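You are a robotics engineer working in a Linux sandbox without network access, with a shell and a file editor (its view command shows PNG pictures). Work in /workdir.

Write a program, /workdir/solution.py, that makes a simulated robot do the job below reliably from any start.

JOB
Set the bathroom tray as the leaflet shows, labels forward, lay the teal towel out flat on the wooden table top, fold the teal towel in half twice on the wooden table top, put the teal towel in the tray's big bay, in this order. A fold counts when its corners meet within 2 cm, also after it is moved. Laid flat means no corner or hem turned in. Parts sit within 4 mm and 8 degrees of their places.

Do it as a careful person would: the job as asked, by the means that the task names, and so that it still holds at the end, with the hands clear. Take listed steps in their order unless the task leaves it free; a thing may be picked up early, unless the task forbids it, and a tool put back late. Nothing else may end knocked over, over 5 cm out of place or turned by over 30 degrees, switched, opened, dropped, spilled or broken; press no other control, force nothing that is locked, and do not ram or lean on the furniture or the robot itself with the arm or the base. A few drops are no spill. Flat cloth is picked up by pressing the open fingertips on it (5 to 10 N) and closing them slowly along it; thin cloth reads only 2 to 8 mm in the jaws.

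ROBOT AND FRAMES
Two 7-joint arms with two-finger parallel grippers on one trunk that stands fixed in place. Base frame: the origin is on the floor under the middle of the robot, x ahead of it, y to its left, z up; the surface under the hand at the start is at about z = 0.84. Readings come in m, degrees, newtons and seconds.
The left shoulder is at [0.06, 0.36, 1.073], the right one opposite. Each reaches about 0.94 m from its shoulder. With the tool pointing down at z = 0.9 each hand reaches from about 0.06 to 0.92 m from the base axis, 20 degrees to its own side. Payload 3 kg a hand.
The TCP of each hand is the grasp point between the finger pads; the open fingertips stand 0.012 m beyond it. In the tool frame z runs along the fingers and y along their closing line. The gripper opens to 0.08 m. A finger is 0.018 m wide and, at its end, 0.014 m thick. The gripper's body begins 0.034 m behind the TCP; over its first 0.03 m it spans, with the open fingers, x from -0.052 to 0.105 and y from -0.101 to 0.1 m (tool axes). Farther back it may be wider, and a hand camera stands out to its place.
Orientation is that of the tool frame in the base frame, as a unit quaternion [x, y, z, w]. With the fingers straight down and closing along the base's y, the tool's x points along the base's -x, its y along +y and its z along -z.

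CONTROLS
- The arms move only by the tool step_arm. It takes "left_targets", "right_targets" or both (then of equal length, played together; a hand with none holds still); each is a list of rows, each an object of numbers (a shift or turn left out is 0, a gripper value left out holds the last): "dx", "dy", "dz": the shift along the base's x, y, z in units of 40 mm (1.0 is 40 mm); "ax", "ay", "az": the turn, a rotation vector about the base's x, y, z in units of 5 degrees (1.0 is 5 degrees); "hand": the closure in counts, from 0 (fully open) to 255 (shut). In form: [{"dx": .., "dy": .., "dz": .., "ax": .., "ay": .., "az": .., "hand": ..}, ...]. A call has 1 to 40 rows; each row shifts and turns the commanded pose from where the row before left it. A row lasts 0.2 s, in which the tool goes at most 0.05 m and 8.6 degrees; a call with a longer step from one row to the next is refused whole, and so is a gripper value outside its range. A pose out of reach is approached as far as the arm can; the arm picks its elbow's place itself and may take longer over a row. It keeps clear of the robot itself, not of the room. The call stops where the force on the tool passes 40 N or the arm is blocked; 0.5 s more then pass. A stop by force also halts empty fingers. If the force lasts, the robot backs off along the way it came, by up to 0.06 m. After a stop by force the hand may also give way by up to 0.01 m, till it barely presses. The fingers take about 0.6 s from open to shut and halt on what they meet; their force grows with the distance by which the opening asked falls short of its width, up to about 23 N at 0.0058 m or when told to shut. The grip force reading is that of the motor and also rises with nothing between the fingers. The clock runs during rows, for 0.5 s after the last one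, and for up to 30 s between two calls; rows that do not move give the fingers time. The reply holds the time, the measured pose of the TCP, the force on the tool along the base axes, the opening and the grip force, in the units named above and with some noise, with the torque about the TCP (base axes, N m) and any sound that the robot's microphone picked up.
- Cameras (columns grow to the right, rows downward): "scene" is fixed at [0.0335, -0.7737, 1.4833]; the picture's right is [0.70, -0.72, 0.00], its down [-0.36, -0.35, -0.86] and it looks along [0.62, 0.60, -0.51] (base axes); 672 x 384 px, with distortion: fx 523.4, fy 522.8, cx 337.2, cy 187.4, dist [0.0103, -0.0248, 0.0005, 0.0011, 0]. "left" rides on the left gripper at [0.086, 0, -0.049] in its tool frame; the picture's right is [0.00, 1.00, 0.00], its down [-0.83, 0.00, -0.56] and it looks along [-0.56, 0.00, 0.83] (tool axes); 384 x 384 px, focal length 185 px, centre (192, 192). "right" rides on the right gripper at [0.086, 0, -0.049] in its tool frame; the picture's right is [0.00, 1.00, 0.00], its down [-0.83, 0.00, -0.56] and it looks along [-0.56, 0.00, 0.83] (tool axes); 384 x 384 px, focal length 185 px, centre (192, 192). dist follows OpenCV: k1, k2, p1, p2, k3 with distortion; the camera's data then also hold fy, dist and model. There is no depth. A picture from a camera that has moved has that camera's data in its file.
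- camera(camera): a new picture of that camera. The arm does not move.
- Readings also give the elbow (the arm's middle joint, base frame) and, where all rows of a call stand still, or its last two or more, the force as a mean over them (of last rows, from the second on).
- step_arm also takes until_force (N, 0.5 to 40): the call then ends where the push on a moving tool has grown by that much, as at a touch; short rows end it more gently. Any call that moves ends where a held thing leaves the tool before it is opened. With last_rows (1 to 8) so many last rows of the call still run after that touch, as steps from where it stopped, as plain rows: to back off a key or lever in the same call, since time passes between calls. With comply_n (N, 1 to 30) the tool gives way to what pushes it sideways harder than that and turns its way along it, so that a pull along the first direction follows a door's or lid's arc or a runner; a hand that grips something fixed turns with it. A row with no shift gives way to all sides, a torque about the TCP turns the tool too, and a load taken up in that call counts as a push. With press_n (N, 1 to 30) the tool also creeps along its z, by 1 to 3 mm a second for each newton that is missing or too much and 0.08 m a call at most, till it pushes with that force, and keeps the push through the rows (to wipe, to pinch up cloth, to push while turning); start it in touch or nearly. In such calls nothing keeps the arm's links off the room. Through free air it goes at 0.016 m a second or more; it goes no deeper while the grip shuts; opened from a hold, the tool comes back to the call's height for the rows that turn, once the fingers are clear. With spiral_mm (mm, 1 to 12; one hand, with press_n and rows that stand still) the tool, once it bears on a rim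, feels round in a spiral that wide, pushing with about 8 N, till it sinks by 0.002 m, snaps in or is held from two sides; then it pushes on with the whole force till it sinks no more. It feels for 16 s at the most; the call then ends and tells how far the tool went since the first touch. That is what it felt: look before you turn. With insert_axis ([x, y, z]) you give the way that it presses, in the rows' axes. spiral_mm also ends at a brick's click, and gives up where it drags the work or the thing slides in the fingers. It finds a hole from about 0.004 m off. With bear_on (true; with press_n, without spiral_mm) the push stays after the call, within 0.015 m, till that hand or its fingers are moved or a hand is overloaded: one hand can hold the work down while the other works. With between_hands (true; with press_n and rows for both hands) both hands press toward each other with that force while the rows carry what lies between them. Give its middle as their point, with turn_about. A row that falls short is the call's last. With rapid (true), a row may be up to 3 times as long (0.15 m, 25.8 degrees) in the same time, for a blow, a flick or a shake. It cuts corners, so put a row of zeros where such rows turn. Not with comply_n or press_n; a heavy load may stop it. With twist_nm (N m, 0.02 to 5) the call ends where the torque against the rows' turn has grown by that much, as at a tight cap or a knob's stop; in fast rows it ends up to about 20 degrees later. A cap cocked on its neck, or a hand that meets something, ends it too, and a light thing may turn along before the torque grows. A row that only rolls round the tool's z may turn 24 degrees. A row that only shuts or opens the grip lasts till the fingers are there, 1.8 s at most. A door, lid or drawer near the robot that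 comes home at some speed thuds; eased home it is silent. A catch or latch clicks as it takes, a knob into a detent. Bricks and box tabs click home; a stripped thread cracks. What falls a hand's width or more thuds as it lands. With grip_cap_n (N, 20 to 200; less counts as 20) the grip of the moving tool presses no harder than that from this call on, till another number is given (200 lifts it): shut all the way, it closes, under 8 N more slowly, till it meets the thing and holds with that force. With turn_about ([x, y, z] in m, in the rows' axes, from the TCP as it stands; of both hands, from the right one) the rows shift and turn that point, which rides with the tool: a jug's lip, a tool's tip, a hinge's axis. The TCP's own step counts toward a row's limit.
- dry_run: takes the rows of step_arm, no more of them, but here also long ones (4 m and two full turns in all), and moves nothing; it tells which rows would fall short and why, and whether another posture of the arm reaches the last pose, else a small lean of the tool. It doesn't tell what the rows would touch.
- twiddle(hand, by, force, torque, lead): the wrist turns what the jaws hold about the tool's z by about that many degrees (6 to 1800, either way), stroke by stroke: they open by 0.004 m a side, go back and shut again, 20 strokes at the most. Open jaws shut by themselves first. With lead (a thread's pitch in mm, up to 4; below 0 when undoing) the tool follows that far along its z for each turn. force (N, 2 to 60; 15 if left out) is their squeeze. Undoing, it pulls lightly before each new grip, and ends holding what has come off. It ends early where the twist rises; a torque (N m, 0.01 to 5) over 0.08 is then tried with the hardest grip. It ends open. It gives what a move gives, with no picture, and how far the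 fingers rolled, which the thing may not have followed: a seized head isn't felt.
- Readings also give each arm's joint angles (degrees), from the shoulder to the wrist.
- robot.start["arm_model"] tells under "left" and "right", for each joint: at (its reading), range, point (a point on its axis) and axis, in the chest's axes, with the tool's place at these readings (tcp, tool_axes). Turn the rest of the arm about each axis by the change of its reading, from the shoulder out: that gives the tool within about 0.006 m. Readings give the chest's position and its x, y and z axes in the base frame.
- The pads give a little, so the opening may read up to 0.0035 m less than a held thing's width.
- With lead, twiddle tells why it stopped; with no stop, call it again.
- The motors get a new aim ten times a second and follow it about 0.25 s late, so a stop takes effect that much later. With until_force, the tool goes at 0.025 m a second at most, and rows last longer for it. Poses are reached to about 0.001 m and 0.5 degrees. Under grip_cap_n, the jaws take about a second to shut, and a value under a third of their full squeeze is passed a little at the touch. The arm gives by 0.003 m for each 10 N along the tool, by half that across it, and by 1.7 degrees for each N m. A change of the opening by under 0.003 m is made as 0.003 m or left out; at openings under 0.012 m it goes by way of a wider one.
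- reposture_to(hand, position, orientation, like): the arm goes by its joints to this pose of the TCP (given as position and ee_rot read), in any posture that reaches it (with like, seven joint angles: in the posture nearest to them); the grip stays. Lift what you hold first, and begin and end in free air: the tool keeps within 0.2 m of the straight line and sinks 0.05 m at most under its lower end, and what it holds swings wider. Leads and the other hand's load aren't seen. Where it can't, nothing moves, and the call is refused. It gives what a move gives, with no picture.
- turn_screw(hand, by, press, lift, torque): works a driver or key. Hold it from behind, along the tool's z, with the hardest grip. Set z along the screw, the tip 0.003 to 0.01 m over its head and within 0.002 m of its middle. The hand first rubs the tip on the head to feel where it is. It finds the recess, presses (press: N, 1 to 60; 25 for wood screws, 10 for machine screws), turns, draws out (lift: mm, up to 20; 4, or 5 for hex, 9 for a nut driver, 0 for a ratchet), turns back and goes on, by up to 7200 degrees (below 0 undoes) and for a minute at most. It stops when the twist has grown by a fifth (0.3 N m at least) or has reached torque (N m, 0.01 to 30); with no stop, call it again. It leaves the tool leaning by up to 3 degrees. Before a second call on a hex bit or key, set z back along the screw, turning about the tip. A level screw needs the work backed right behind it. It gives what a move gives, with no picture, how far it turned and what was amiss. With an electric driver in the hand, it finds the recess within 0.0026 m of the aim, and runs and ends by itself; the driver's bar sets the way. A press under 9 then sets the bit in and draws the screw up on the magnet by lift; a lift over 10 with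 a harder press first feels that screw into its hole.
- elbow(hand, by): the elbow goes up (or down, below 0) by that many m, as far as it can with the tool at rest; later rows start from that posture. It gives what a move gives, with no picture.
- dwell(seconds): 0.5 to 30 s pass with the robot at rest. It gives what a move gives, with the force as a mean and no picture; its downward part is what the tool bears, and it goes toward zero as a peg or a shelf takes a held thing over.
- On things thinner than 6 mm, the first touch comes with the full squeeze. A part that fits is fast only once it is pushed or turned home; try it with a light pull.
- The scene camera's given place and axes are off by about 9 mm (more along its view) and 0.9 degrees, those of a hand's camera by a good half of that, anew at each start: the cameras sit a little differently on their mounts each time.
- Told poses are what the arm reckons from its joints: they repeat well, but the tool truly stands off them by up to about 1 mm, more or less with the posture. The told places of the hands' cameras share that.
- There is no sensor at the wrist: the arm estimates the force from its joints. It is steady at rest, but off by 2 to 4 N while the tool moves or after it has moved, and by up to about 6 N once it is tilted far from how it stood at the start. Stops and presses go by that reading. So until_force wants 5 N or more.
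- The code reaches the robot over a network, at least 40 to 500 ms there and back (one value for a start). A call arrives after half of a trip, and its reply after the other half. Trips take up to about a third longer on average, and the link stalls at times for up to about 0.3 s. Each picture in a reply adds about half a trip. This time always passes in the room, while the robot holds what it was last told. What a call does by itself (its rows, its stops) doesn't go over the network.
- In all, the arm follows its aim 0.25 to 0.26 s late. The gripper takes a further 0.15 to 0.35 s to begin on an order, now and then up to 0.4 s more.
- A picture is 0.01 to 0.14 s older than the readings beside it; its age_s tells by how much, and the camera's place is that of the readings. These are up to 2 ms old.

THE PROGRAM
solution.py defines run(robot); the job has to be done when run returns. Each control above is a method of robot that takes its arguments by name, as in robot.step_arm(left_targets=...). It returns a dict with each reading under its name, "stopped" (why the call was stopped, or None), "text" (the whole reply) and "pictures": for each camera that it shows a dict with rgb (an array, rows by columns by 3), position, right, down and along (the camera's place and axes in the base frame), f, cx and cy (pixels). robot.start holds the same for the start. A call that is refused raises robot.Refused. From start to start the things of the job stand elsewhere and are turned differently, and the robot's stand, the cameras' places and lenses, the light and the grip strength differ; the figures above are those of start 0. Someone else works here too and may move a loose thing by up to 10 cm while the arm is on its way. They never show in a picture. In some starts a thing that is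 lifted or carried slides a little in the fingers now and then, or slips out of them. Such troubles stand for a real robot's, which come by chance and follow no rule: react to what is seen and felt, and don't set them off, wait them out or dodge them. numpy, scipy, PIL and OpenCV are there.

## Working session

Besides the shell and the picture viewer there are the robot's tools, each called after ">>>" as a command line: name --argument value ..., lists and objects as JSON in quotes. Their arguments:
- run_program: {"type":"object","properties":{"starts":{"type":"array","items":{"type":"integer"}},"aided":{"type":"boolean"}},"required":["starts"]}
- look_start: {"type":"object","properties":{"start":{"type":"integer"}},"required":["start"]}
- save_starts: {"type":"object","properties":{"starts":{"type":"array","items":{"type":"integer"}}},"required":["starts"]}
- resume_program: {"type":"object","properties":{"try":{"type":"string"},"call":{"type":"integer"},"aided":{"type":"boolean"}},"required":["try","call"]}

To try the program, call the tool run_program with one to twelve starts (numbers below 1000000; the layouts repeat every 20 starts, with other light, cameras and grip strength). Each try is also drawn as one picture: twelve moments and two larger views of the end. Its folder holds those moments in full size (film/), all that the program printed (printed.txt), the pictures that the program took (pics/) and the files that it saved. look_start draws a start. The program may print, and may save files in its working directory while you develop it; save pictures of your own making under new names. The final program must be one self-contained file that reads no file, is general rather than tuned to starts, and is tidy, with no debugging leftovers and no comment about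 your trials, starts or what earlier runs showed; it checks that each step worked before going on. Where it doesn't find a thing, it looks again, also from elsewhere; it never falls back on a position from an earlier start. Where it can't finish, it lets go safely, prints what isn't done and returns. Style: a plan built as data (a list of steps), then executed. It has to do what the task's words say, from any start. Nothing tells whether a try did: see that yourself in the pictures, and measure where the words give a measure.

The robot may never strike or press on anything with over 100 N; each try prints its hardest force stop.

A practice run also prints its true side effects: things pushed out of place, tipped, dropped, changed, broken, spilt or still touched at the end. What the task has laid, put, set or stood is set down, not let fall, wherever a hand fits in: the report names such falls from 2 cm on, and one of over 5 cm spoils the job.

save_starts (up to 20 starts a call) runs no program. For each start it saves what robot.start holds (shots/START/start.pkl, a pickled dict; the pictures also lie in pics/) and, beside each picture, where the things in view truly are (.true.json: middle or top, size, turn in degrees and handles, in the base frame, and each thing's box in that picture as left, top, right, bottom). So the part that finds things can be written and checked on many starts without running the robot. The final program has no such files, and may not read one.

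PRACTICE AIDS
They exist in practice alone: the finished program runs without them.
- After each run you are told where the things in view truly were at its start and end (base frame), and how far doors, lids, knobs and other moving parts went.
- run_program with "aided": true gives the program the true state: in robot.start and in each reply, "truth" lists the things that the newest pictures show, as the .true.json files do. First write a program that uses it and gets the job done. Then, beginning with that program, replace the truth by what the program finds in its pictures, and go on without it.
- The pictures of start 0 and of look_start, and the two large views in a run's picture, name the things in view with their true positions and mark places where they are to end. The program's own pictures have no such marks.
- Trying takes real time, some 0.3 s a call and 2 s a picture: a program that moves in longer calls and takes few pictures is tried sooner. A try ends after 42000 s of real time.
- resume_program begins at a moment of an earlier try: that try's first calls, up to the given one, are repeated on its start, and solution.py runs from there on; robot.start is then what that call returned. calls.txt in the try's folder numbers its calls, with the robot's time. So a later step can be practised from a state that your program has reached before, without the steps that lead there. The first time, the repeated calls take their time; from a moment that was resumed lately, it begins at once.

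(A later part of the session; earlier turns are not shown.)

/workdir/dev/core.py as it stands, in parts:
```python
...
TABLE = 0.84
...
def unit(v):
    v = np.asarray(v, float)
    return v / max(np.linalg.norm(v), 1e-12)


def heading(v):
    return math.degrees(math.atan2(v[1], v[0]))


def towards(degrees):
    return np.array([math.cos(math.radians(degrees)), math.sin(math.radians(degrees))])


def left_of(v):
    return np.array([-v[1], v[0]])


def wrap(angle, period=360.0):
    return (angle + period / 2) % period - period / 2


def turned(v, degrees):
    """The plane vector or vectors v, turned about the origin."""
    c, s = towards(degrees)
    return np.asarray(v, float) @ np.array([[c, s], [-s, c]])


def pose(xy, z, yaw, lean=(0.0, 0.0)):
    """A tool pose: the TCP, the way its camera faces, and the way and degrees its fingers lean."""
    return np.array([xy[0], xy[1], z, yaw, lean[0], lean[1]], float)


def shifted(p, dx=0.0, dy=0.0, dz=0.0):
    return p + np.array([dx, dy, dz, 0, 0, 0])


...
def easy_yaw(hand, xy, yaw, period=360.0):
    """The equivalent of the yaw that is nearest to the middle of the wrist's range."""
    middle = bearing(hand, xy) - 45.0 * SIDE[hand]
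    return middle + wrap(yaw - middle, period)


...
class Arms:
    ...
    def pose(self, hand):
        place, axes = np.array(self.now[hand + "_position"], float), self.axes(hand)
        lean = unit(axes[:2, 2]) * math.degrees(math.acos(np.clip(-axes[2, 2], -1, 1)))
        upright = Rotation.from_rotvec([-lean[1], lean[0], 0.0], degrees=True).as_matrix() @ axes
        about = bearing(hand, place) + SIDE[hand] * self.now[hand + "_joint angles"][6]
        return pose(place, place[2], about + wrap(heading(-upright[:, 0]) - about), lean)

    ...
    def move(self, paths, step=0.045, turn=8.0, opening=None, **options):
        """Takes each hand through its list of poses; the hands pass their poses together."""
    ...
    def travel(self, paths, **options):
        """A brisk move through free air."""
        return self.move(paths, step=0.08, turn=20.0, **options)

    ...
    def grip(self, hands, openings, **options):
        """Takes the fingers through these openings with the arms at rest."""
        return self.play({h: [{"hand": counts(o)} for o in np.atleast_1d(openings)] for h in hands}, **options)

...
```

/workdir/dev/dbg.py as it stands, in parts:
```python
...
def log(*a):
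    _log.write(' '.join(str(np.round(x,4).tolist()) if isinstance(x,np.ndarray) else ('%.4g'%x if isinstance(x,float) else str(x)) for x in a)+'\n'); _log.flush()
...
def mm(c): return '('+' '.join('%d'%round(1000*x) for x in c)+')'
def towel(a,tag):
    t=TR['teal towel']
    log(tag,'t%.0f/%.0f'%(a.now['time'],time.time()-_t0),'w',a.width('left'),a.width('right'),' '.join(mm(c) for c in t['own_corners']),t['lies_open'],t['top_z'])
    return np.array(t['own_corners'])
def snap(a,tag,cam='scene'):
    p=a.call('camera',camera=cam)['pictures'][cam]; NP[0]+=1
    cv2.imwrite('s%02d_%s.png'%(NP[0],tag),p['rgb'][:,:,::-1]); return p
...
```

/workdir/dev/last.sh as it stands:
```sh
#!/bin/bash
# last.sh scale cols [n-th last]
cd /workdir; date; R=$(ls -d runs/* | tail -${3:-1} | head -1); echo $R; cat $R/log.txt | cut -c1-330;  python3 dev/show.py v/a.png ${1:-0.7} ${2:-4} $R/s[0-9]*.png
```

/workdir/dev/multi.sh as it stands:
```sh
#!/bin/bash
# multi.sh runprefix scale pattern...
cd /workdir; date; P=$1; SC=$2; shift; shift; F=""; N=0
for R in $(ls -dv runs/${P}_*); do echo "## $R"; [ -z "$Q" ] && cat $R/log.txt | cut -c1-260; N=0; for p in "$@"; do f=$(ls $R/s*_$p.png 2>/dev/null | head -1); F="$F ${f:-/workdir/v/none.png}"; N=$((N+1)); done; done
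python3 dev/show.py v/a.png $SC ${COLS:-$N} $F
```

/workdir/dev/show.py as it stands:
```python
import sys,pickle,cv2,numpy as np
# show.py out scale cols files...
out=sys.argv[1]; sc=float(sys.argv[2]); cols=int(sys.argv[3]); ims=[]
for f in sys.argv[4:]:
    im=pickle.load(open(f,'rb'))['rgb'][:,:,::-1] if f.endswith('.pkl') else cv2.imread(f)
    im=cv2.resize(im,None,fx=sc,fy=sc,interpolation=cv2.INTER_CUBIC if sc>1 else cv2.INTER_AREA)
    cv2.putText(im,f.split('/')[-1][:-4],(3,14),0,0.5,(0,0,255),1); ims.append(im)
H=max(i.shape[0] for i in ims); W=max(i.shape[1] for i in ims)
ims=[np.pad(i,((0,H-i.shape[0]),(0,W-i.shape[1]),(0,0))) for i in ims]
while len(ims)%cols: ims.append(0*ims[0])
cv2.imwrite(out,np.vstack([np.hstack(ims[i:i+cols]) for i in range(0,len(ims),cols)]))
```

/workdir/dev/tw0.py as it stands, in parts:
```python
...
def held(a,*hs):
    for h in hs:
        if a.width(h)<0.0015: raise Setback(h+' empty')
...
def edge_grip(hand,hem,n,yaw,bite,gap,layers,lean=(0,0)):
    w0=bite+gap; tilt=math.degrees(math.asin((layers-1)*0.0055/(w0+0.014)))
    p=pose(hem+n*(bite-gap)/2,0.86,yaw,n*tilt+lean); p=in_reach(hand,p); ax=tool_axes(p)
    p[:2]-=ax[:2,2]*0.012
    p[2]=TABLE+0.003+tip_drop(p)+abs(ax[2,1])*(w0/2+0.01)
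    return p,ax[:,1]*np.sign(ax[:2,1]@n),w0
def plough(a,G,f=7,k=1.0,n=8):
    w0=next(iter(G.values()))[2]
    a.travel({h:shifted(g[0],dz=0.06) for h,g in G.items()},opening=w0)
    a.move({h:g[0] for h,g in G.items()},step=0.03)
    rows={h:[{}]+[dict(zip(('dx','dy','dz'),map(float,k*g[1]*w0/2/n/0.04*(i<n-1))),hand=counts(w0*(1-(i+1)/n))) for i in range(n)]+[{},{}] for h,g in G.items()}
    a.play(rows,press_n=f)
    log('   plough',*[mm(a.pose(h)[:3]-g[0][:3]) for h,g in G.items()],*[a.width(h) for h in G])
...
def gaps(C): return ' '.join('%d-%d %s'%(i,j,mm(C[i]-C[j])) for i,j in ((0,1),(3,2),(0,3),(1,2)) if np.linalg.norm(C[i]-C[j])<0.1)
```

>>> run_program --starts '[0,35,48,76]' --aided true

```text
start 0: the program ran to its end; ended at 97 s after 37 calls; force stops 0; side effects: none; picture: runs/014_start0/film.png
truly, at the start (base frame, m): shampoo refill middle [0.64, 0.005, 0.894], turned -60.0 degrees; shower gel refill middle [0.64, 0.12, 0.894], turned -125.0 degrees; body lotion refill middle [0.64, 0.062, 0.894], turned -70.0 degrees; tooth mug middle [0.55, 0.11, 0.887], turned -90.0 degrees; china soap dish middle [0.555, 0.018, 0.856], turned -10.0 degrees; lemon soap middle [0.467, 0.095, 0.856], turned -102.0 degrees; mug cover middle [0.465, 0.01, 0.854], turned -90.0 degrees; teal towel middle [0.561, -0.287, 0.86], its own corners [[0.641, -0.198, 0.843], [0.567, -0.272, 0.843], [0.389, -0.252, 0.843], [0.569, -0.449, 0.843]], 35% lying open; wooden table top top [0.795, -0.3, 0.84], turned -90.0 degrees; tray's big bay top [0.555, 0.064, 0.846], turned -90.0 degrees; wooden bathroom tray middle [0.555, 0.11, 0.855], turned -90.0 degrees; stud press lever middle [0.906, 0.06, 1.162], turned to -0.0 degrees (shut 0.0,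 open 38.0); face towel middle [0.82, 0.38, 1.039], its own corners [[0.952, 0.314, 1.037], [0.951, 0.319, 1.042], [0.69, 0.32, 1.043], [0.691, 0.316, 1.037]], 52% lying open; laundry scale pan middle [0.82, 0.38, 1.035], slid to 0.0003 (shut 0.0, open 0.03); press stud middle [0.83, 0.075, 0.842], turned 90.0 degrees; yellow t-shirt middle [0.518, 0.407, 0.89], its own corners (two of the hem, then the upper outer ends) [[0.51, 0.487, 0.858], [0.521, 0.416, 0.857], [0.42, 0.358, 0.857], [0.594, 0.462, 0.857]], the middle of its top edge [0.494, 0.32, 0.864], 20% lying open
truly, at the end (base frame, m): shampoo refill middle [0.641, 0.006, 0.894], turned -59.0 degrees; shower gel refill middle [0.64, 0.12, 0.894], turned -125.0 degrees; body lotion refill middle [0.64, 0.062, 0.894], turned -70.0 degrees; tooth mug middle [0.55, 0.11, 0.887], turned -90.0 degrees; china soap dish middle [0.555, 0.018, 0.856], turned -10.0 degrees; lemon soap middle [0.467, 0.095, 0.856], turned -102.0 degrees; mug cover middle [0.465, 0.01, 0.854], turned -90.0 degrees; teal towel middle [0.636, -0.193, 0.852], its own corners [[0.699, -0.082, 0.856], [0.702, -0.103, 0.865], [0.704, -0.092, 0.844], [0.703, -0.089, 0.85]], 27% lying open; wooden table top top [0.795, -0.3, 0.84], turned -90.0 degrees; tray's big bay top [0.555, 0.064, 0.846], turned -90.0 degrees; wooden bathroom tray middle [0.555, 0.11, 0.855], turned -90.0 degrees; bathroom tray leaflet middle [0.895, -0.425, 0.973], turned -90.0 degrees; yellow t-shirt middle [0.518, 0.407, 0.89], its own corners (two of the hem, then the upper outer ends) [[0.51, 0.487, 0.858], [0.521, 0.416, 0.857], [0.42, 0.358, 0.857], [0.594, 0.462, 0.857]], the middle of its top edge [0.494, 0.32, 0.864], 20% lying open; small blue tub middle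 [0.509, 0.411, 0.894], turned -90.0 degrees; stud press lever middle [0.906, 0.06, 1.162], turned to -0.0 degrees (shut 0.0, open 38.0)
truly, parts that move: stud press lever turns from 0 (shut) to 38 (open) degrees: -0 at the start, -0 to -0 on the way, -0 at the end; laundry scale pan slides from 0 (shut) to 30 (open) mm: 0.3 at the start, 0.3 to 0.3 on the way, 0.3 at the end; stud press ram slides from 0 (shut) to 46 (open) mm: -0 at the start, -0 to -0 on the way, -0 at the end; spray bottle trigger turns from 0 (shut) to 20 (open) degrees: -0 at the start, -0 to -0 on the way, -0 at the end

start 35: the program ran to its end; ended at 102 s after 37 calls; force stops 0; side effects: none; picture: runs/014_start35/film.png
truly, at the start (base frame, m): shampoo refill middle [0.59, -0.045, 0.894], turned -60.0 degrees; shower gel refill middle [0.568, 0.093, 0.894], turned -89.0 degrees; body lotion refill middle [0.59, 0.012, 0.894], turned -70.0 degrees; tooth mug middle [0.5, 0.06, 0.887], turned -90.0 degrees; china soap dish middle [0.505, -0.032, 0.856], turned -10.0 degrees; lemon soap middle [0.417, 0.045, 0.856], turned -102.0 degrees; teal towel middle [0.511, -0.337, 0.86], its own corners [[0.591, -0.248, 0.843], [0.517, -0.322, 0.843], [0.339, -0.302, 0.843], [0.519, -0.499, 0.843]], 35% lying open; wooden table top top [0.745, -0.35, 0.84], turned -90.0 degrees; tray's big bay top [0.505, 0.014, 0.846], turned -90.0 degrees; small cream tub middle [0.472, 0.551, 0.902], turned -90.0 degrees; yellow t-shirt middle [0.468, 0.357, 0.89], its own corners (two of the hem, then the upper outer ends) [[0.46, 0.437, 0.858], [0.471, 0.366, 0.857], [0.37, 0.308, 0.857], [0.544, 0.412, 0.857]], the middle of its top edge [0.444, 0.27, 0.864], 20% lying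 open; small blue tub middle [0.459, 0.361, 0.894], turned -90.0 degrees; face towel middle [0.77, 0.33, 1.039], its own corners [[0.902, 0.264, 1.037], [0.901, 0.269, 1.042], [0.64, 0.27, 1.043], [0.641, 0.266, 1.037]], 52% lying open; laundry scale pan middle [0.77, 0.33, 1.035], slid to 0.0003 (shut 0.0, open 0.03); film sleeve middle [0.65, -0.65, 0.84], its own corners [[0.71, -0.73, 0.84], [0.71, -0.57, 0.84], [0.59, -0.57, 0.84], [0.59, -0.73, 0.84]], 100% lying open; bathroom tray leaflet middle [0.845, -0.475, 0.973], turned -90.0 degrees
truly, at the end (base frame, m): shampoo refill middle [0.59, -0.045, 0.894], turned -60.0 degrees; shower gel refill middle [0.568, 0.093, 0.894], turned -89.0 degrees; body lotion refill middle [0.59, 0.012, 0.894], turned -70.0 degrees; tooth mug middle [0.5, 0.06, 0.887], turned -90.0 degrees; china soap dish middle [0.505, -0.032, 0.856], turned -10.0 degrees; lemon soap middle [0.417, 0.045, 0.856], turned -102.0 degrees; mug cover middle [0.415, -0.04, 0.854], turned -90.0 degrees; teal towel middle [0.59, -0.237, 0.852], its own corners [[0.655, -0.129, 0.856], [0.657, -0.145, 0.862], [0.657, -0.137, 0.844], [0.658, -0.136, 0.85]], 26% lying open; wooden table top top [0.745, -0.35, 0.84], turned -90.0 degrees; tray's big bay top [0.505, 0.014, 0.846], turned -90.0 degrees; wooden bathroom tray middle [0.505, 0.06, 0.855], turned -90.0 degrees; bathroom tray leaflet middle [0.845, -0.475, 0.973], turned -90.0 degrees; yellow t-shirt middle [0.468, 0.357, 0.89], its own corners (two of the hem, then the upper outer ends) [[0.46, 0.437, 0.858], [0.471, 0.366, 0.857], [0.37, 0.308, 0.857], [0.544, 0.412, 0.857]], the middle of its top edge [0.444, 0.27, 0.864], 20% lying open; small blue tub middle [0.459, 0.361, 0.894],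 turned -90.0 degrees; stud press lever middle [0.856, 0.01, 1.162], turned to -0.0 degrees (shut 0.0, open 38.0)
truly, parts that move: laundry scale pan slides from 0 (shut) to 30 (open) mm: 0.3 at the start, 0.3 to 0.3 on the way, 0.3 at the end; stud press lever turns from 0 (shut) to 38 (open) degrees: -0 at the start, -0 to -0 on the way, -0 at the end; stud press ram slides from 0 (shut) to 46 (open) mm: -0 at the start, -0 to -0 on the way, -0 at the end; spray bottle trigger turns from 0 (shut) to 20 (open) degrees: -0 at the start, -0 to -0 on the way, -0 at the end

start 48: the program ran to its end; ended at 73 s after 25 calls; force stops 1, the hardest at 40 N; side effects: teal towel is still touched; picture: runs/014_start48/film.png
truly, at the start (base frame, m): shampoo refill middle [0.54, -0.045, 0.894], turned -60.0 degrees; shower gel refill middle [0.514, 0.067, 0.894], turned 22.0 degrees; body lotion refill middle [0.54, 0.012, 0.894], turned -70.0 degrees; tooth mug middle [0.45, 0.06, 0.887], turned -90.0 degrees; china soap dish middle [0.455, -0.032, 0.856], turned -10.0 degrees; lemon soap middle [0.367, 0.045, 0.856], turned -102.0 degrees; mug cover middle [0.365, -0.04, 0.854], turned -90.0 degrees; teal towel middle [0.461, -0.337, 0.86], its own corners [[0.541, -0.248, 0.843], [0.467, -0.322, 0.843], [0.289, -0.302, 0.843], [0.469, -0.499, 0.843]], 35% lying open; wooden table top top [0.695, -0.35, 0.84], turned -90.0 degrees; tray's big bay top [0.455, 0.014, 0.846], turned -90.0 degrees; wooden bathroom tray middle [0.455, 0.06, 0.855], turned -90.0 degrees; yellow t-shirt middle [0.418, 0.357, 0.89], its own corners (two of the hem, then the upper outer ends) [[0.41, 0.437, 0.858], [0.421, 0.365, 0.857], [0.32, 0.308,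 0.857], [0.494, 0.412, 0.857]], the middle of its top edge [0.394, 0.27, 0.864], 20% lying open; bathroom tray leaflet middle [0.795, -0.475, 0.973], turned -90.0 degrees
truly, at the end (base frame, m): shampoo refill middle [0.54, -0.045, 0.894], turned -60.0 degrees; shower gel refill middle [0.514, 0.067, 0.894], turned 22.0 degrees; body lotion refill middle [0.54, 0.012, 0.894], turned -70.0 degrees; tooth mug middle [0.45, 0.06, 0.887], turned -90.0 degrees; china soap dish middle [0.455, -0.032, 0.856], turned -10.0 degrees; lemon soap middle [0.367, 0.045, 0.856], turned -102.0 degrees; mug cover middle [0.365, -0.04, 0.854], turned -90.0 degrees; teal towel middle [0.584, -0.341, 0.847], its own corners [[0.639, -0.547, 0.848], [0.669, -0.546, 0.843], [0.642, -0.135, 0.847], [0.625, -0.144, 0.853]], 49% lying open; wooden table top top [0.695, -0.35, 0.84], turned -90.0 degrees; tray's big bay top [0.455, 0.014, 0.846], turned -90.0 degrees; film sleeve middle [0.6, -0.65, 0.84], its own corners [[0.66, -0.73, 0.84], [0.66, -0.57, 0.84], [0.54, -0.57, 0.84], [0.54, -0.73, 0.84]], 100% lying open; bathroom tray leaflet middle [0.796, -0.475, 0.973], turned -90.0 degrees; sponge middle [0.88, -0.2, 0.856]; stud press ram middle [0.855, 0.01, 0.986], slid to -0.0 (shut 0.0, open 0.046); wooden bathroom tray middle [0.455, 0.06, 0.855], turned -90.0 degrees; long beige tray middle [0.43, -0.527, 0.575], turned -90.0 degrees
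truly, parts that move: stud press lever turns from 0 (shut) to 38 (open) degrees: -0 at the start, -0 to -0 on the way, -0 at the end; stud press ram slides from 0 (shut) to 46 (open) mm: -0 at the start, -0 to -0 on the way, -0 at the end; spray bottle trigger turns from 0 (shut) to 20 (open) degrees: -0 at the start, -0 to -0 on the way, -0 at the end

start 76: the program ran to its end; ended at 90 s after 37 calls; force stops 0; side effects: none; picture: runs/014_start76/film.png
truly, at the start (base frame, m): shampoo refill middle [0.54, -0.145, 0.894], turned -60.0 degrees; shower gel refill middle [0.521, -0.028, 0.894], turned 88.0 degrees; body lotion refill middle [0.54, -0.088, 0.894], turned -70.0 degrees; tooth mug middle [0.45, -0.04, 0.887], turned -90.0 degrees; china soap dish middle [0.455, -0.132, 0.856], turned -10.0 degrees; lemon soap middle [0.367, -0.055, 0.856], turned -102.0 degrees; mug cover middle [0.365, -0.14, 0.854], turned -90.0 degrees; teal towel middle [0.461, -0.437, 0.86], its own corners [[0.541, -0.348, 0.843], [0.467, -0.422, 0.843], [0.289, -0.402, 0.843], [0.469, -0.599, 0.843]], 35% lying open; wooden table top top [0.695, -0.45, 0.84], turned -90.0 degrees; tray's big bay top [0.455, -0.086, 0.846], turned -90.0 degrees; wooden bathroom tray middle [0.455, -0.04, 0.855], turned -90.0 degrees; film sleeve middle [0.6, -0.75, 0.84], its own corners [[0.66, -0.83, 0.84], [0.66, -0.67, 0.84], [0.54, -0.67, 0.84], [0.54, -0.83, 0.84]], 100% lying open; bathroom tray leaflet middle [0.795, -0.575, 0.973], turned -90.0 degrees; yellow t-shirt middle [0.418, 0.257, 0.89], its own corners (two of the hem, then the upper outer ends) [[0.41, 0.337, 0.858], [0.421, 0.265, 0.857], [0.32, 0.208, 0.857], [0.494, 0.312, 0.857]],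 the middle of its top edge [0.394, 0.169, 0.864], 20% lying open; small blue tub middle [0.409, 0.261, 0.894], turned -90.0 degrees
truly, at the end (base frame, m): shampoo refill middle [0.54, -0.145, 0.894], turned -60.0 degrees; shower gel refill middle [0.521, -0.028, 0.894], turned 88.0 degrees; body lotion refill middle [0.54, -0.088, 0.894], turned -70.0 degrees; tooth mug middle [0.45, -0.04, 0.887], turned -90.0 degrees; china soap dish middle [0.455, -0.132, 0.856], turned -10.0 degrees; lemon soap middle [0.367, -0.055, 0.856], turned -102.0 degrees; mug cover middle [0.365, -0.14, 0.854], turned -90.0 degrees; teal towel middle [0.585, -0.34, 0.852], its own corners [[0.642, -0.224, 0.856], [0.642, -0.247, 0.866], [0.647, -0.239, 0.844], [0.651, -0.241, 0.849]], 27% lying open; wooden table top top [0.695, -0.45, 0.84], turned -90.0 degrees; tray's big bay top [0.455, -0.086, 0.846], turned -90.0 degrees; wooden bathroom tray middle [0.455, -0.04, 0.855], turned -90.0 degrees; bathroom tray leaflet middle [0.797, -0.575, 0.973], turned -90.0 degrees; yellow t-shirt middle [0.418, 0.257, 0.89], its own corners (two of the hem, then the upper outer ends) [[0.41, 0.337, 0.858], [0.421, 0.265, 0.857], [0.32, 0.208, 0.857], [0.494, 0.312, 0.857]], the middle of its top edge [0.394, 0.169, 0.864], 20% lying open; small blue tub middle [0.409, 0.261, 0.894], turned -90.0 degrees; stud press lever middle [0.806, -0.09, 1.162], turned to -0.0 degrees (shut 0.0, open 38.0)
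truly, parts that move: stud press lever turns from 0 (shut) to 38 (open) degrees: -0 at the start, -0 to -0 on the way, -0 at the end; stud press ram slides from 0 (shut) to 46 (open) mm: -0 at the start, -0 to -0 on the way, -0 at the end
```

```bash
cd /workdir; dev/multi.sh 014 0.8 flat fold1 f2 fold2 | grep -v "^start\|^p2"
```

```text
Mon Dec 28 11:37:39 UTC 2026
## runs/014_start0
{'f1': (0.038, 0.03, 0.034, 1.0), 'f2': (0.055, 0.045, 0.055, 0.05, 1.0, 15)}
look t29/241 w 0.0061 0.0502 (721 -403 843) (718 -106 845) (341 -79 859) (355 -365 784) 0.91 0.862
   NOTE ["stopped in row 9 (right hand): the force on the tool changed by as much as was asked; the commanded pose now lies on the row's line, as far along as the tool got"]
stretch 0.2984 0.3673 True [-0.9, -6.1, -1.7] [0.1, 4.7, 0.1]
hang t49/432 w 0.0074 0.0046 (376 -512 902) (390 -507 1162) (401 -115 1183) (367 -105 897) 0.1 1.183
laid t53/476 w 0.0064 0.0046 (429 -512 843) (685 -496 854) (697 -111 872) (411 -95 843) 0.9 0.873
flat t58/507 w 0.0502 0.0494 (429 -512 843) (719 -493 843) (701 -91 849) (411 -96 843) 0.98 0.852
   plough (21 -1 0) (21 0 1) 0.0046 0.0061
f1 pinch t70/600 w 0.0046 0.0061 (461 -509 843) (719 -493 843) (701 -89 847) (444 -99 843) 0.92 0.859
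f1 end t74/649 w 0.0046 0.0062 (682 -499 855) (721 -492 843) (705 -90 846) (666 -87 853) 0.51 0.876
fold1 t80/700 w 0.0494 0.0499 (721 -496 859) (721 -492 843) (705 -90 845) (699 -86 864) 0.51 0.864
GAPS 0-1 (0 -4) 3-2 (-6 4)
   plough (-2 26 1) 0.011
f2 pinch t88/755 w 0.0494 0.011 (713 -476 855) (711 -469 850) (704 -92 845) (700 -90 862) 0.48 0.871
f2 end t92/809 w 0.0494 0.0089 (701 -161 886) (700 -161 879) (704 -92 845) (701 -90 859) 0.26 0.896
fold2 t97/849 w 0.0494 0.0599 (699 -82 856) (702 -103 865) (704 -92 844) (703 -89 850) 0.27 0.876
GAPS 0-1 (-3 21) 3-2 (-1 3) 0-3 (-4 7) 1-2 (-2 -11)
## runs/014_start35
{'f1': (0.038, 0.03, 0.034, 1.0), 'f2': (0.045, 0.045, 0.045, 0.05, 1.0, 0)}
look t30/246 w 0.0055 0.0497 (663 -453 843) (655 -156 845) (291 -129 860) (362 -348 851) 0.88 0.866
   NOTE ["stopped in row 8 (right hand): the force on the tool changed by as much as was asked; the commanded pose now lies on the row's line, as far along as the tool got"]
stretch 0.3002 0.3657 True [-0.1, -4.1, 0.7] [0.3, 4.9, -1.1]
hang t52/475 w 0.006 0.006 (329 -558 903) (343 -555 1165) (358 -165 1183) (314 -151 899) 0.11 1.183
laid t57/520 w 0.0055 0.006 (383 -559 843) (638 -545 857) (650 -163 870) (364 -143 843) 0.91 0.873
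flat t64/557 w 0.0497 0.0502 (383 -559 843) (673 -546 843) (657 -141 848) (364 -143 843) 0.98 0.849
   plough (21 -1 1) (22 1 0) 0.0042 0.0065
f1 pinch t76/656 w 0.0042 0.0065 (416 -557 843) (673 -546 843) (656 -139 846) (397 -146 842) 0.93 0.86
f1 end t80/708 w 0.0042 0.0065 (636 -552 857) (675 -545 843) (659 -140 846) (620 -140 854) 0.51 0.879
fold1 t85/746 w 0.0499 0.0497 (675 -548 858) (675 -545 843) (659 -140 845) (657 -139 861) 0.51 0.861
GAPS 0-1 (0 -3) 3-2 (-2 1)
   plough (0 22 -1) 0.0086
f2 pinch t92/795 w 0.0499 0.0086 (670 -520 872) (665 -529 856) (658 -140 845) (656 -140 860) 0.47 0.872
f2 end t96/846 w 0.0499 0.0078 (658 -192 889) (651 -203 880) (657 -138 845) (657 -137 857) 0.26 0.897
fold2 t102/890 w 0.0499 0.0603 (655 -129 856) (657 -145 862) (657 -137 844) (658 -136 850) 0.26 0.876
GAPS 0-1 (-2 16) 3-2 (1 1) 0-3 (-3 7) 1-2 (0 -8)
## runs/014_start48
{'f1': (0.03, 0.03, 0.028, 1.0), 'f2': (0.055, 0.045, 0.055, 0.065, 1.0, 15)}
look t26/222 w 0.0059 0.0496 (618 -458 843) (622 -162 845) (241 -128 859) (382 -352 869) 0.79 0.87
stretch 0.3 0.3781 False [0.3, -5.0, 0.0] [-0.1, 4.4, -1.1]
hang t47/427 w 0.0068 0.0047 (327 -561 901) (329 -561 1165) (357 -163 1183) (329 -161 897) 0.11 1.183
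laid t51/473 w 0.0062 0.0047 (379 -562 843) (626 -552 857) (651 -161 870) (365 -145 843) 0.91 0.872
flat t57/511 w 0.0499 0.0502 (379 -562 843) (667 -546 843) (656 -143 850) (364 -145 843) 0.98 0.852
   plough (18 -1 4) (18 1 2) 0.0034 0.0081
f1 pinch t69/588 w 0.0034 0.0081 (404 -561 844) (667 -546 843) (646 -133 845) (390 -154 842) 0.91 0.86
   NOTE ['stopped in row 14 (right hand): the force on the tool passed its limit at 40 N (the readings are from after the stop); the commanded pose is now the measured one']
SETBACK stopped in row 14 (right hand): the force on the tool passed its limit at 40 N (the readings are from after the stop); the commanded pose is now the measured one
## runs/014_start76
{'f1': (0.038, 0.025, 0.034, 0.8), 'f2': (0.055, 0.04, 0.055, 0.035, 0.8, 0)}
look t28/235 w 0.0042 0.0498 (559 -548 843) (571 -251 845) (206 -230 860) (304 -427 859) 0.71 0.874
   NOTE ["stopped in row 8 (right hand): the force on the tool changed by as much as was asked; the commanded pose now lies on the row's line, as far along as the tool got"]
stretch 0.3008 0.3643 True [1.9, -3.8, -0.9] [-0.2, 3.9, -0.3]
hang t44/416 w 0.0042 0.0046 (319 -654 902) (333 -653 1166) (356 -266 1183) (330 -250 900) 0.12 1.183
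laid t48/478 w 0.0042 0.0046 (380 -655 843) (625 -644 860) (651 -262 874) (368 -238 843) 0.91 0.874
flat t55/514 w 0.0502 0.0502 (380 -655 843) (669 -644 843) (661 -241 849) (367 -239 843) 1 0.85
   plough (17 0 1) (17 2 1) 0.0061 0.0046
f1 pinch t67/605 w 0.0061 0.0046 (408 -652 843) (668 -645 843) (656 -235 845) (395 -245 844) 0.94 0.859
f1 end t70/644 w 0.0061 0.0046 (634 -650 851) (672 -644 843) (662 -237 846) (628 -244 849) 0.5 0.869
fold1 t76/689 w 0.0502 0.0505 (656 -648 857) (657 -646 843) (642 -233 845) (644 -234 857) 0.5 0.858
GAPS 0-1 (-1 -2) 3-2 (2 -1)
   plough (0 22 -1) 0.0087
f2 pinch t82/742 w 0.0502 0.0087 (656 -612 853) (655 -608 847) (648 -241 845) (650 -244 857) 0.48 0.871
f2 end t86/790 w 0.0502 0.0087 (646 -297 873) (644 -294 867) (647 -240 845) (650 -242 857) 0.26 0.891
fold2 t90/831 w 0.0502 0.0604 (642 -224 856) (642 -247 866) (647 -239 844) (651 -241 849) 0.27 0.879
GAPS 0-1 (0 23) 3-2 (4 -2) 0-3 (-9 17) 1-2 (-5 -8)
```

View /workdir/v/a.png

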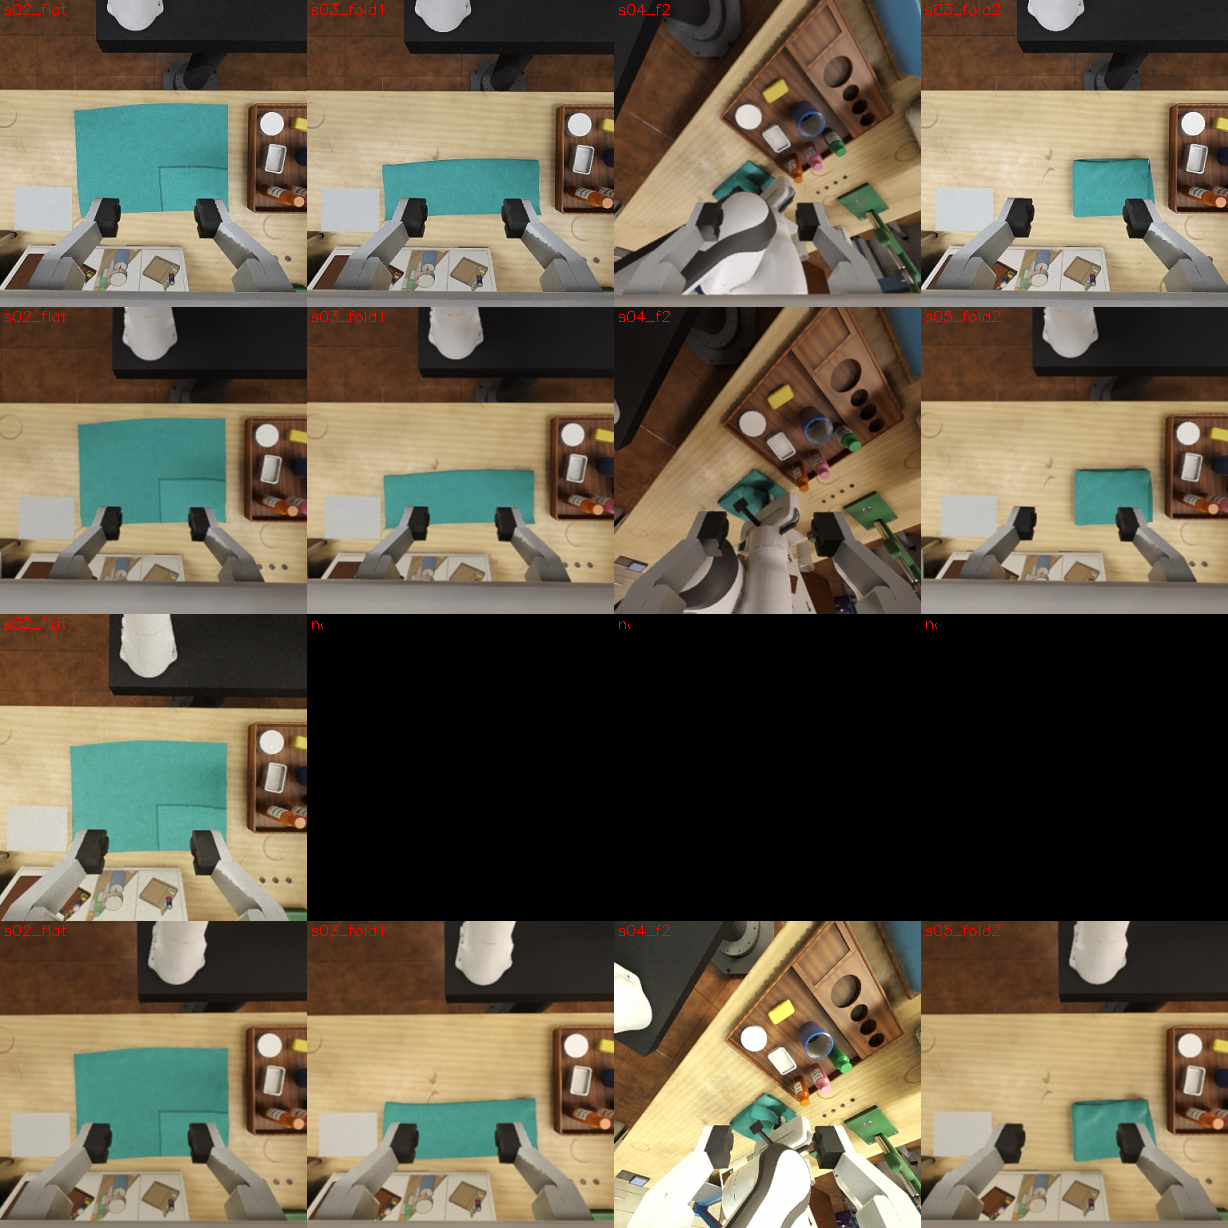

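```bash
cd /workdir
cat > dev/e11.py <<'E'
def carry(a,end,bite,gap,layers,bias,beyond,hrel,target,turn,k=1.0,f=7):
    t=TR['teal towel']; C=np.array(t['own_corners'])[:,:2]; m=np.array(t['centre'][:2]); c=C.mean(0)
    # axes from the corner's diagonal
    d=m-c; best=None
    for ax in ([1,0],[-1,0],[0,1],[0,-1]):
        if best is None or d@ax>d@best: best=np.array(ax,float)
    ang=math.degrees(math.atan2(0.070,0.102)); sg=np.sign(best[0]*d[1]-best[1]*d[0]); n=turned(unit(d),-sg*ang); side=-left_of(n)*sg
    hem=c+n*min((C-c)@n)-side*(0.072-bias); length=0.215
    if end=='crease': hem=hem+n*length; n=-n
    yaw=easy_yaw('right',hem,heading(n)+90,180) if turn<0 else wrap(heading(n)+90,180)
    log('n',n,'hem',hem,'yaw',yaw)
    g=edge_grip('right',hem,n,yaw,bite,gap,layers)
    plough(a,{'right':g},k=k,f=f); log('GAPS',gaps(towel(a,'pinch'))); snap(a,'pinch','left'); held(a,'right')
    p=a.pose('right'); n2=turned(n,turn); s2=turned(side,turn); y2=p[3]+turn
    far=np.array(target)+n2*length/2+s2*bias; fin=far-n2*(length-beyond); R=length-beyond+0.01
    a.move({'right':[pose(p[:2]+n*0.02,TABLE+0.08,p[3],p[4:]),pose(p[:2]+n*0.10,TABLE+0.18,p[3]),pose(p[:2]+n*0.15,TABLE+0.25,p[3])]},step=0.03)
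    log('GAPS',gaps(towel(a,'hang'))); snap(a,'hang','left'); held(a,'right')
    a.move({'right':[pose(far,TABLE+0.25,y2)]},step=0.03)
    a.move({'right':[pose(far+(fin-far)*t,TABLE+z,y2,n2*l) for t,z,l in ((0,0.205,0),(0.2,0.165,3),(0.5,0.13,8),(0.8,0.085,14),(1,hrel,18))]},step=0.02)
    log('GAPS',gaps(towel(a,'laid'))); snap(a,'laid','left')
    a.grip(['right'],0.07); a.move({'right':shifted(a.pose('right'),*(-n2*0.01),0.06)})
    a.travel({'right':pose([target[0]+0.05,target[1]],1.08,0,(-34,0))}); snap(a,'end','right'); log('GAPS',gaps(towel(a,'end')))
@guarded
def run(a):
    a.travel({'left':pose([0.36,0.02],1.05,-45,(-8,8))})
    carry(a,'hem',0.065,0.01,4.2,0.03,0.05,0.04,(0.50,-0.30),90)
E
cat dev/core.py dev/dbg.py dev/tw0.py dev/e11.py > solution.py; python3 dev/mock.py 35 | tail -3
```

```text
mock ok, sim time 19
```

>>> resume_program --try "014_start35" --call 37 --aided true

```text
start 35: the program ran to its end; ended at 126 s after 14 calls; force stops 0; side effects: none; picture: runs/015_start35/film.png
truly, at the start (base frame, m): shampoo refill middle [0.59, -0.045, 0.894], turned -60.0 degrees; shower gel refill middle [0.568, 0.093, 0.894], turned -89.0 degrees; body lotion refill middle [0.59, 0.012, 0.894], turned -70.0 degrees; tooth mug middle [0.5, 0.06, 0.887], turned -90.0 degrees; china soap dish middle [0.505, -0.032, 0.856], turned -10.0 degrees; lemon soap middle [0.417, 0.045, 0.856], turned -102.0 degrees; teal towel middle [0.511, -0.337, 0.86], its own corners [[0.591, -0.248, 0.843], [0.517, -0.322, 0.843], [0.339, -0.302, 0.843], [0.519, -0.499, 0.843]], 35% lying open; wooden table top top [0.745, -0.35, 0.84], turned -90.0 degrees; tray's big bay top [0.505, 0.014, 0.846], turned -90.0 degrees; small cream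 tub middle [0.472, 0.551, 0.902], turned -90.0 degrees; yellow t-shirt middle [0.468, 0.357, 0.89], its own corners (two of the hem, then the upper outer ends) [[0.46, 0.437, 0.858], [0.471, 0.366, 0.857], [0.37, 0.308, 0.857], [0.544, 0.412, 0.857]], the middle of its top edge [0.444, 0.27, 0.864], 20% lying open; small blue tub middle [0.459, 0.361, 0.894], turned -90.0 degrees; face towel middle [0.77, 0.33, 1.039], its own corners [[0.902, 0.264, 1.037], [0.901, 0.269, 1.042], [0.64, 0.27, 1.043], [0.641, 0.266, 1.037]], 52% lying open; laundry scale pan middle [0.77, 0.33, 1.035], slid to 0.0003 (shut 0.0, open 0.03); film sleeve middle [0.65, -0.65, 0.84], its own corners [[0.71, -0.73, 0.84], [0.71, -0.57, 0.84], [0.59, -0.57, 0.84], [0.59, -0.73, 0.84]], 100% lying open; bathroom tray leaflet middle [0.845, -0.475, 0.973], turned -90.0 degrees
truly, at the end (base frame, m): shampoo refill middle [0.581, -0.043, 0.894], turned -65.0 degrees; shower gel refill middle [0.568, 0.093, 0.894], turned -89.0 degrees; body lotion refill middle [0.59, 0.012, 0.894], turned -70.0 degrees; tooth mug middle [0.5, 0.06, 0.887], turned -90.0 degrees; china soap dish middle [0.505, -0.032, 0.856], turned -10.0 degrees; lemon soap middle [0.417, 0.045, 0.856], turned -102.0 degrees; mug cover middle [0.415, -0.04, 0.854], turned -90.0 degrees; teal towel middle [0.496, -0.29, 0.853], its own corners [[0.384, -0.233, 0.852], [0.399, -0.23, 0.862], [0.406, -0.228, 0.844], [0.399, -0.226, 0.849]], 26% lying open; wooden table top top [0.745, -0.35, 0.84], turned -90.0 degrees; tray's big bay top [0.505, 0.014, 0.846], turned -90.0 degrees; wooden bathroom tray middle [0.505, 0.06, 0.855], turned -90.0 degrees; bathroom tray leaflet middle [0.845, -0.475, 0.973], turned -90.0 degrees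; small blue tub middle [0.459, 0.361, 0.894], turned -90.0 degrees; press stud middle [0.78, -0.045, 0.842], turned 90.0 degrees; film sleeve middle [0.649, -0.646, 0.84], its own corners [[0.708, -0.727, 0.84], [0.71, -0.567, 0.84], [0.59, -0.565, 0.84], [0.588, -0.725, 0.84]], 100% lying open; stud press lever middle [0.856, 0.01, 1.162], turned to -0.0 degrees (shut 0.0, open 38.0)
truly, parts that move: laundry scale pan slides from 0 (shut) to 30 (open) mm: 0.3 at the start, 0.3 to 0.3 on the way, 0.3 at the end; stud press lever turns from 0 (shut) to 38 (open) degrees: -0 at the start, -0 to -0 on the way, -0 at the end; stud press ram slides from 0 (shut) to 46 (open) mm: -0 at the start, -0 to -0 on the way, -0 at the end; spray bottle trigger turns from 0 (shut) to 20 (open) degrees: -0 at the start, -0 to -0 on the way, -0 at the end; bag sealer arm turns from 0 (shut) to 24 (open) degrees: -0 at the start, -0 to -0 on the way, -0 at the end
```

```bash
cd /workdir; dev/last.sh 1.1 4
```

```text
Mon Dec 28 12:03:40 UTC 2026
runs/015_start35
n [0.014, -0.9999] hem [0.6146, -0.1296] yaw 0.8037
   plough (1 -32 2) 0.0138
pinch t109/1058 w 0.0499 0.0138 (647 -163 876) (650 -181 904) (652 -169 843) (639 -164 848) 0.22 0.904
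GAPS 0-1 (-3 18 -28) 3-2 (-13 5 5) 0-3 (8 1 28) 1-2 (-2 -12 61)
hang t112/1120 w 0.0499 0.0127 (649 -318 1101) (651 -344 1124) (657 -322 1050) (640 -313 1072) 0.09 1.124
GAPS 0-1 (-2 26 -23) 3-2 (-17 9 22) 0-3 (9 -5 29) 1-2 (-6 -22 74)
laid t120/1266 w 0.0499 0.0117 (424 -236 892) (438 -234 918) (431 -237 843) (424 -252 856) 0.23 0.918
GAPS 0-1 (-14 -2 -26) 3-2 (-7 -15 13) 0-3 (0 16 36) 1-2 (7 3 75)
end t125/1316 w 0.0499 0.0697 (384 -233 852) (399 -230 862) (406 -228 844) (399 -226 849) 0.26 0.878
GAPS 0-1 (-15 -3 -10) 3-2 (-7 2 5) 0-3 (-15 -7 3) 1-2 (-7 -2 18)
```

View /workdir/v/a.png

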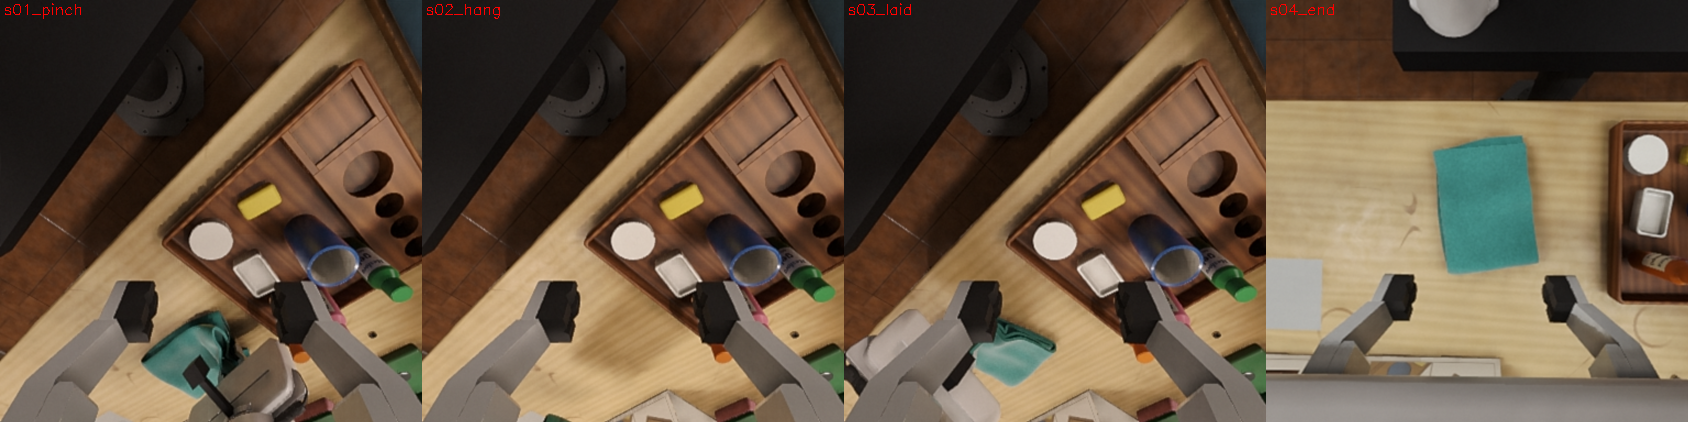

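```bash
cd /workdir
cat > dev/e11.py <<'E'
def frame():
    t=TR['teal towel']; C=np.array(t['own_corners'])[:,:2]; m=np.array(t['centre'][:2]); c=C.mean(0)
    d=m-c; best=max((np.array(ax,float) for ax in ([1,0],[-1,0],[0,1],[0,-1])),key=lambda ax:d@ax)
    ang=math.degrees(math.atan2(0.070,0.102)); sg=np.sign(best[0]*d[1]-best[1]*d[0]); n=turned(unit(d),-sg*ang); side=-left_of(n)*sg
    return C,c,n,side
def prot(tag):
    C,c,n,side=frame(); o=[2,3,0,1]
    log(tag,'A B C0 C1 out',mm(-(C[o]-C[2])@n),'side',mm((C[o]-C[2])@side),'n',round(heading(n)),'mid',mm(TR['teal towel']['centre']),TR['teal towel']['lies_open'])
def carry(a,bite,gap,layers,bias,beyond,path,target,to,flip=False,k=1.0,f=7):
    C,c,n,side=frame(); prot('before')
    hem=c+n*min((C-c)@n)-side*(0.072-bias); length=0.215
    turn=wrap(to+(180 if flip else 0)-heading(n)); yaw=20+wrap(heading(n)+90+turn/2-20,180)-turn/2
    g=edge_grip('right',hem,n,yaw,bite,gap,layers)
    plough(a,{'right':g},k=k,f=f); held(a,'right')
    p=a.pose('right'); n2=towards(to); s2=turned(side,turn); y2=p[3]+turn
    far=np.array(target)+n2*length/2+s2*bias; fin=far-n2*(length-beyond)
    a.move({'right':[pose(p[:2]+n*0.02,TABLE+0.08,p[3],p[4:]),pose(p[:2]+n*0.10,TABLE+0.18,p[3]),pose(p[:2]+n*0.13,TABLE+0.24,p[3]),pose(far,TABLE+0.24,y2)]},step=0.03)
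    held(a,'right')
    a.move({'right':[pose(far+(fin-far)*t,TABLE+z,y2,n2*l) for t,z,l in path]},step=0.02)
    a.grip(['right'],0.07); a.move({'right':shifted(a.pose('right'),*(-n2*0.01),0.07)})
    a.travel({'right':pose([target[0]+0.05,target[1]],1.08,0,(-34,0))}); snap(a,'end','right'); prot('after')
ROUND=lambda l,h: ((0,0.205,0),(0.2,0.165,0),(0.5,0.13,l*0.4),(0.8,0.085,l*0.8),(1,h,l))
STEEP=lambda l,h: ((0,0.205,0),(0.12,0.16,0),(0.5,0.10,l*0.4),(0.85,0.05,l*0.8),(1,h,l))
DRAG=lambda l,h: ((-0.2,0.205,0),(0.0,0.165,0),(0.3,0.13,l*0.4),(0.6,0.085,l*0.8),(0.8,h+0.005,l),(1,h,l))
@guarded
def run(a):
    a.travel({'left':pose([0.36,0.25],1.15,-45)})
    T=(0.50,-0.30)
    log('round lean0'); carry(a,0.065,0.01,4.2,0.03,0.05,ROUND(0,0.035),T,0)
    log('drag lean0'); carry(a,0.055,0.01,4.2,0.03,0.05,DRAG(0,0.035),T,90)
    log('flip'); carry(a,0.055,0.01,4.2,0.03,0.05,ROUND(0,0.04),T,180,True)
    log('steep -15'); carry(a,0.055,0.01,4.2,0.03,0.05,STEEP(-15,0.035),T,90)
E
cat dev/core.py dev/dbg.py dev/tw0.py dev/e11.py > solution.py; python3 dev/mock.py 35 | tail -3
```

```text
mock ok, sim time 66
```

>>> resume_program --try "014_start35" --call 37 --aided true

```text
start 35: the program ran to its end; ended at 172 s after 31 calls; force stops 1, the hardest at 47 N; side effects: teal towel is still touched; picture: runs/016_start35/film.png
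truly, at the start (base frame, m): shampoo refill middle [0.59, -0.045, 0.894], turned -60.0 degrees; shower gel refill middle [0.568, 0.093, 0.894], turned -89.0 degrees; body lotion refill middle [0.59, 0.012, 0.894], turned -70.0 degrees; tooth mug middle [0.5, 0.06, 0.887], turned -90.0 degrees; china soap dish middle [0.505, -0.032, 0.856], turned -10.0 degrees; lemon soap middle [0.417, 0.045, 0.856], turned -102.0 degrees; teal towel middle [0.511, -0.337, 0.86], its own corners [[0.591, -0.248, 0.843], [0.517, -0.322, 0.843], [0.339, -0.302, 0.843], [0.519, -0.499, 0.843]], 35% lying open; wooden table top top [0.745, -0.35, 0.84], turned -90.0 degrees; tray's big bay top [0.505, 0.014, 0.846], turned -90.0 degrees; small cream tub middle [0.472, 0.551, 0.902], turned -90.0 degrees; yellow t-shirt middle [0.468, 0.357, 0.89], its own corners (two of the hem, then the upper outer ends) [[0.46, 0.437, 0.858], [0.471, 0.366, 0.857], [0.37, 0.308, 0.857], [0.544, 0.412, 0.857]], the middle of its top edge [0.444, 0.27, 0.864], 20% lying open; small blue tub middle [0.459, 0.361, 0.894], turned -90.0 degrees; face towel middle [0.77, 0.33, 1.039], its own corners [[0.902, 0.264, 1.037], [0.901, 0.269, 1.042], [0.64, 0.27, 1.043], [0.641, 0.266, 1.037]], 52% lying open; laundry scale pan middle [0.77, 0.33, 1.035], slid to 0.0003 (shut 0.0, open 0.03); film sleeve middle [0.65, -0.65, 0.84], its own corners [[0.71, -0.73, 0.84], [0.71, -0.57, 0.84], [0.59, -0.57, 0.84], [0.59, -0.73, 0.84]], 100% lying open; bathroom tray leaflet middle [0.845, -0.475, 0.973], turned -90.0 degrees
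truly, at the end (base frame, m): shampoo refill middle [0.582, -0.043, 0.894], turned -69.0 degrees; shower gel refill middle [0.568, 0.093, 0.894], turned -89.0 degrees; body lotion refill middle [0.59, 0.012, 0.894], turned -70.0 degrees; tooth mug middle [0.5, 0.06, 0.887], turned -90.0 degrees; china soap dish middle [0.505, -0.032, 0.856], turned -10.0 degrees; lemon soap middle [0.417, 0.045, 0.856], turned -102.0 degrees; mug cover middle [0.415, -0.04, 0.854], turned -90.0 degrees; teal towel middle [0.46, -0.276, 0.856], its own corners [[0.579, -0.241, 0.849], [0.585, -0.233, 0.843], [0.348, -0.262, 0.843], [0.347, -0.308, 0.843]], 25% lying open; wooden table top top [0.745, -0.35, 0.84], turned -90.0 degrees; tray's big bay top [0.505, 0.014, 0.846], turned -90.0 degrees; yellow t-shirt middle [0.468, 0.357, 0.89], its own corners (two of the hem, then the upper outer ends) [[0.46, 0.437, 0.858], [0.471, 0.366, 0.857], [0.37, 0.308, 0.857], [0.544, 0.412, 0.857]], the middle of its top edge [0.444, 0.27, 0.864], 20% lying open; small blue tub middle [0.459, 0.361, 0.894], turned -90.0 degrees; wooden bathroom tray middle [0.505, 0.06, 0.855], turned -90.0 degrees; press stud middle [0.78, -0.08, 0.842], turned 90.0 degrees; small cream tub middle [0.472, 0.551, 0.902], turned -90.0 degrees; press stud middle [0.78, -0.045, 0.842], turned 90.0 degrees
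truly, parts that move: laundry scale pan slides from 0 (shut) to 30 (open) mm: 0.3 at the start, 0.3 to 0.3 on the way, 0.3 at the end; stud press lever turns from 0 (shut) to 38 (open) degrees: -0 at the start, -0 to -0 on the way, -0 at the end
```

```bash
cd /workdir; dev/last.sh 0.9 4
```

```text
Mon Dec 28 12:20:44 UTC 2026
runs/016_start35
round lean0
before A B C0 C1 out (0 1 8 -8) side (0 1 -2 0) n -89 mid (590 -237 852) 0.26
   plough (1 -31 2) 0.0151
after A B C0 C1 out (0 6 14 -4) side (0 1 -5 -2) n 1 mid (499 -289 853) 0.26
drag lean0
before A B C0 C1 out (0 6 14 -4) side (0 1 -5 -2) n 1 mid (499 -289 853) 0.26
   plough (31 2 1) 0.0091
after A B C0 C1 out (0 139 138 125) side (0 -70 -71 -61) n 85 mid (480 -280 856) 0.26
flip
before A B C0 C1 out (0 139 138 125) side (0 -70 -71 -61) n 85 mid (480 -280 856) 0.26
   plough (2 29 -2) 0.0083
after A B C0 C1 out (0 -39 -57 -51) side (0 -15 225 234) n -71 mid (460 -279 860) 0.25
steep -15
before A B C0 C1 out (0 -39 -57 -51) side (0 -15 225 234) n -71 mid (460 -279 860) 0.25
   NOTE ['stopped in row 2 (right hand): the force on the tool passed its limit at 47 N (the readings are from after the stop); the commanded pose is now the measured one']
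SETBACK stopped in row 2 (right hand): the force on the tool passed its limit at 47 N (the readings are from after the stop); the commanded pose is now the measured one
```

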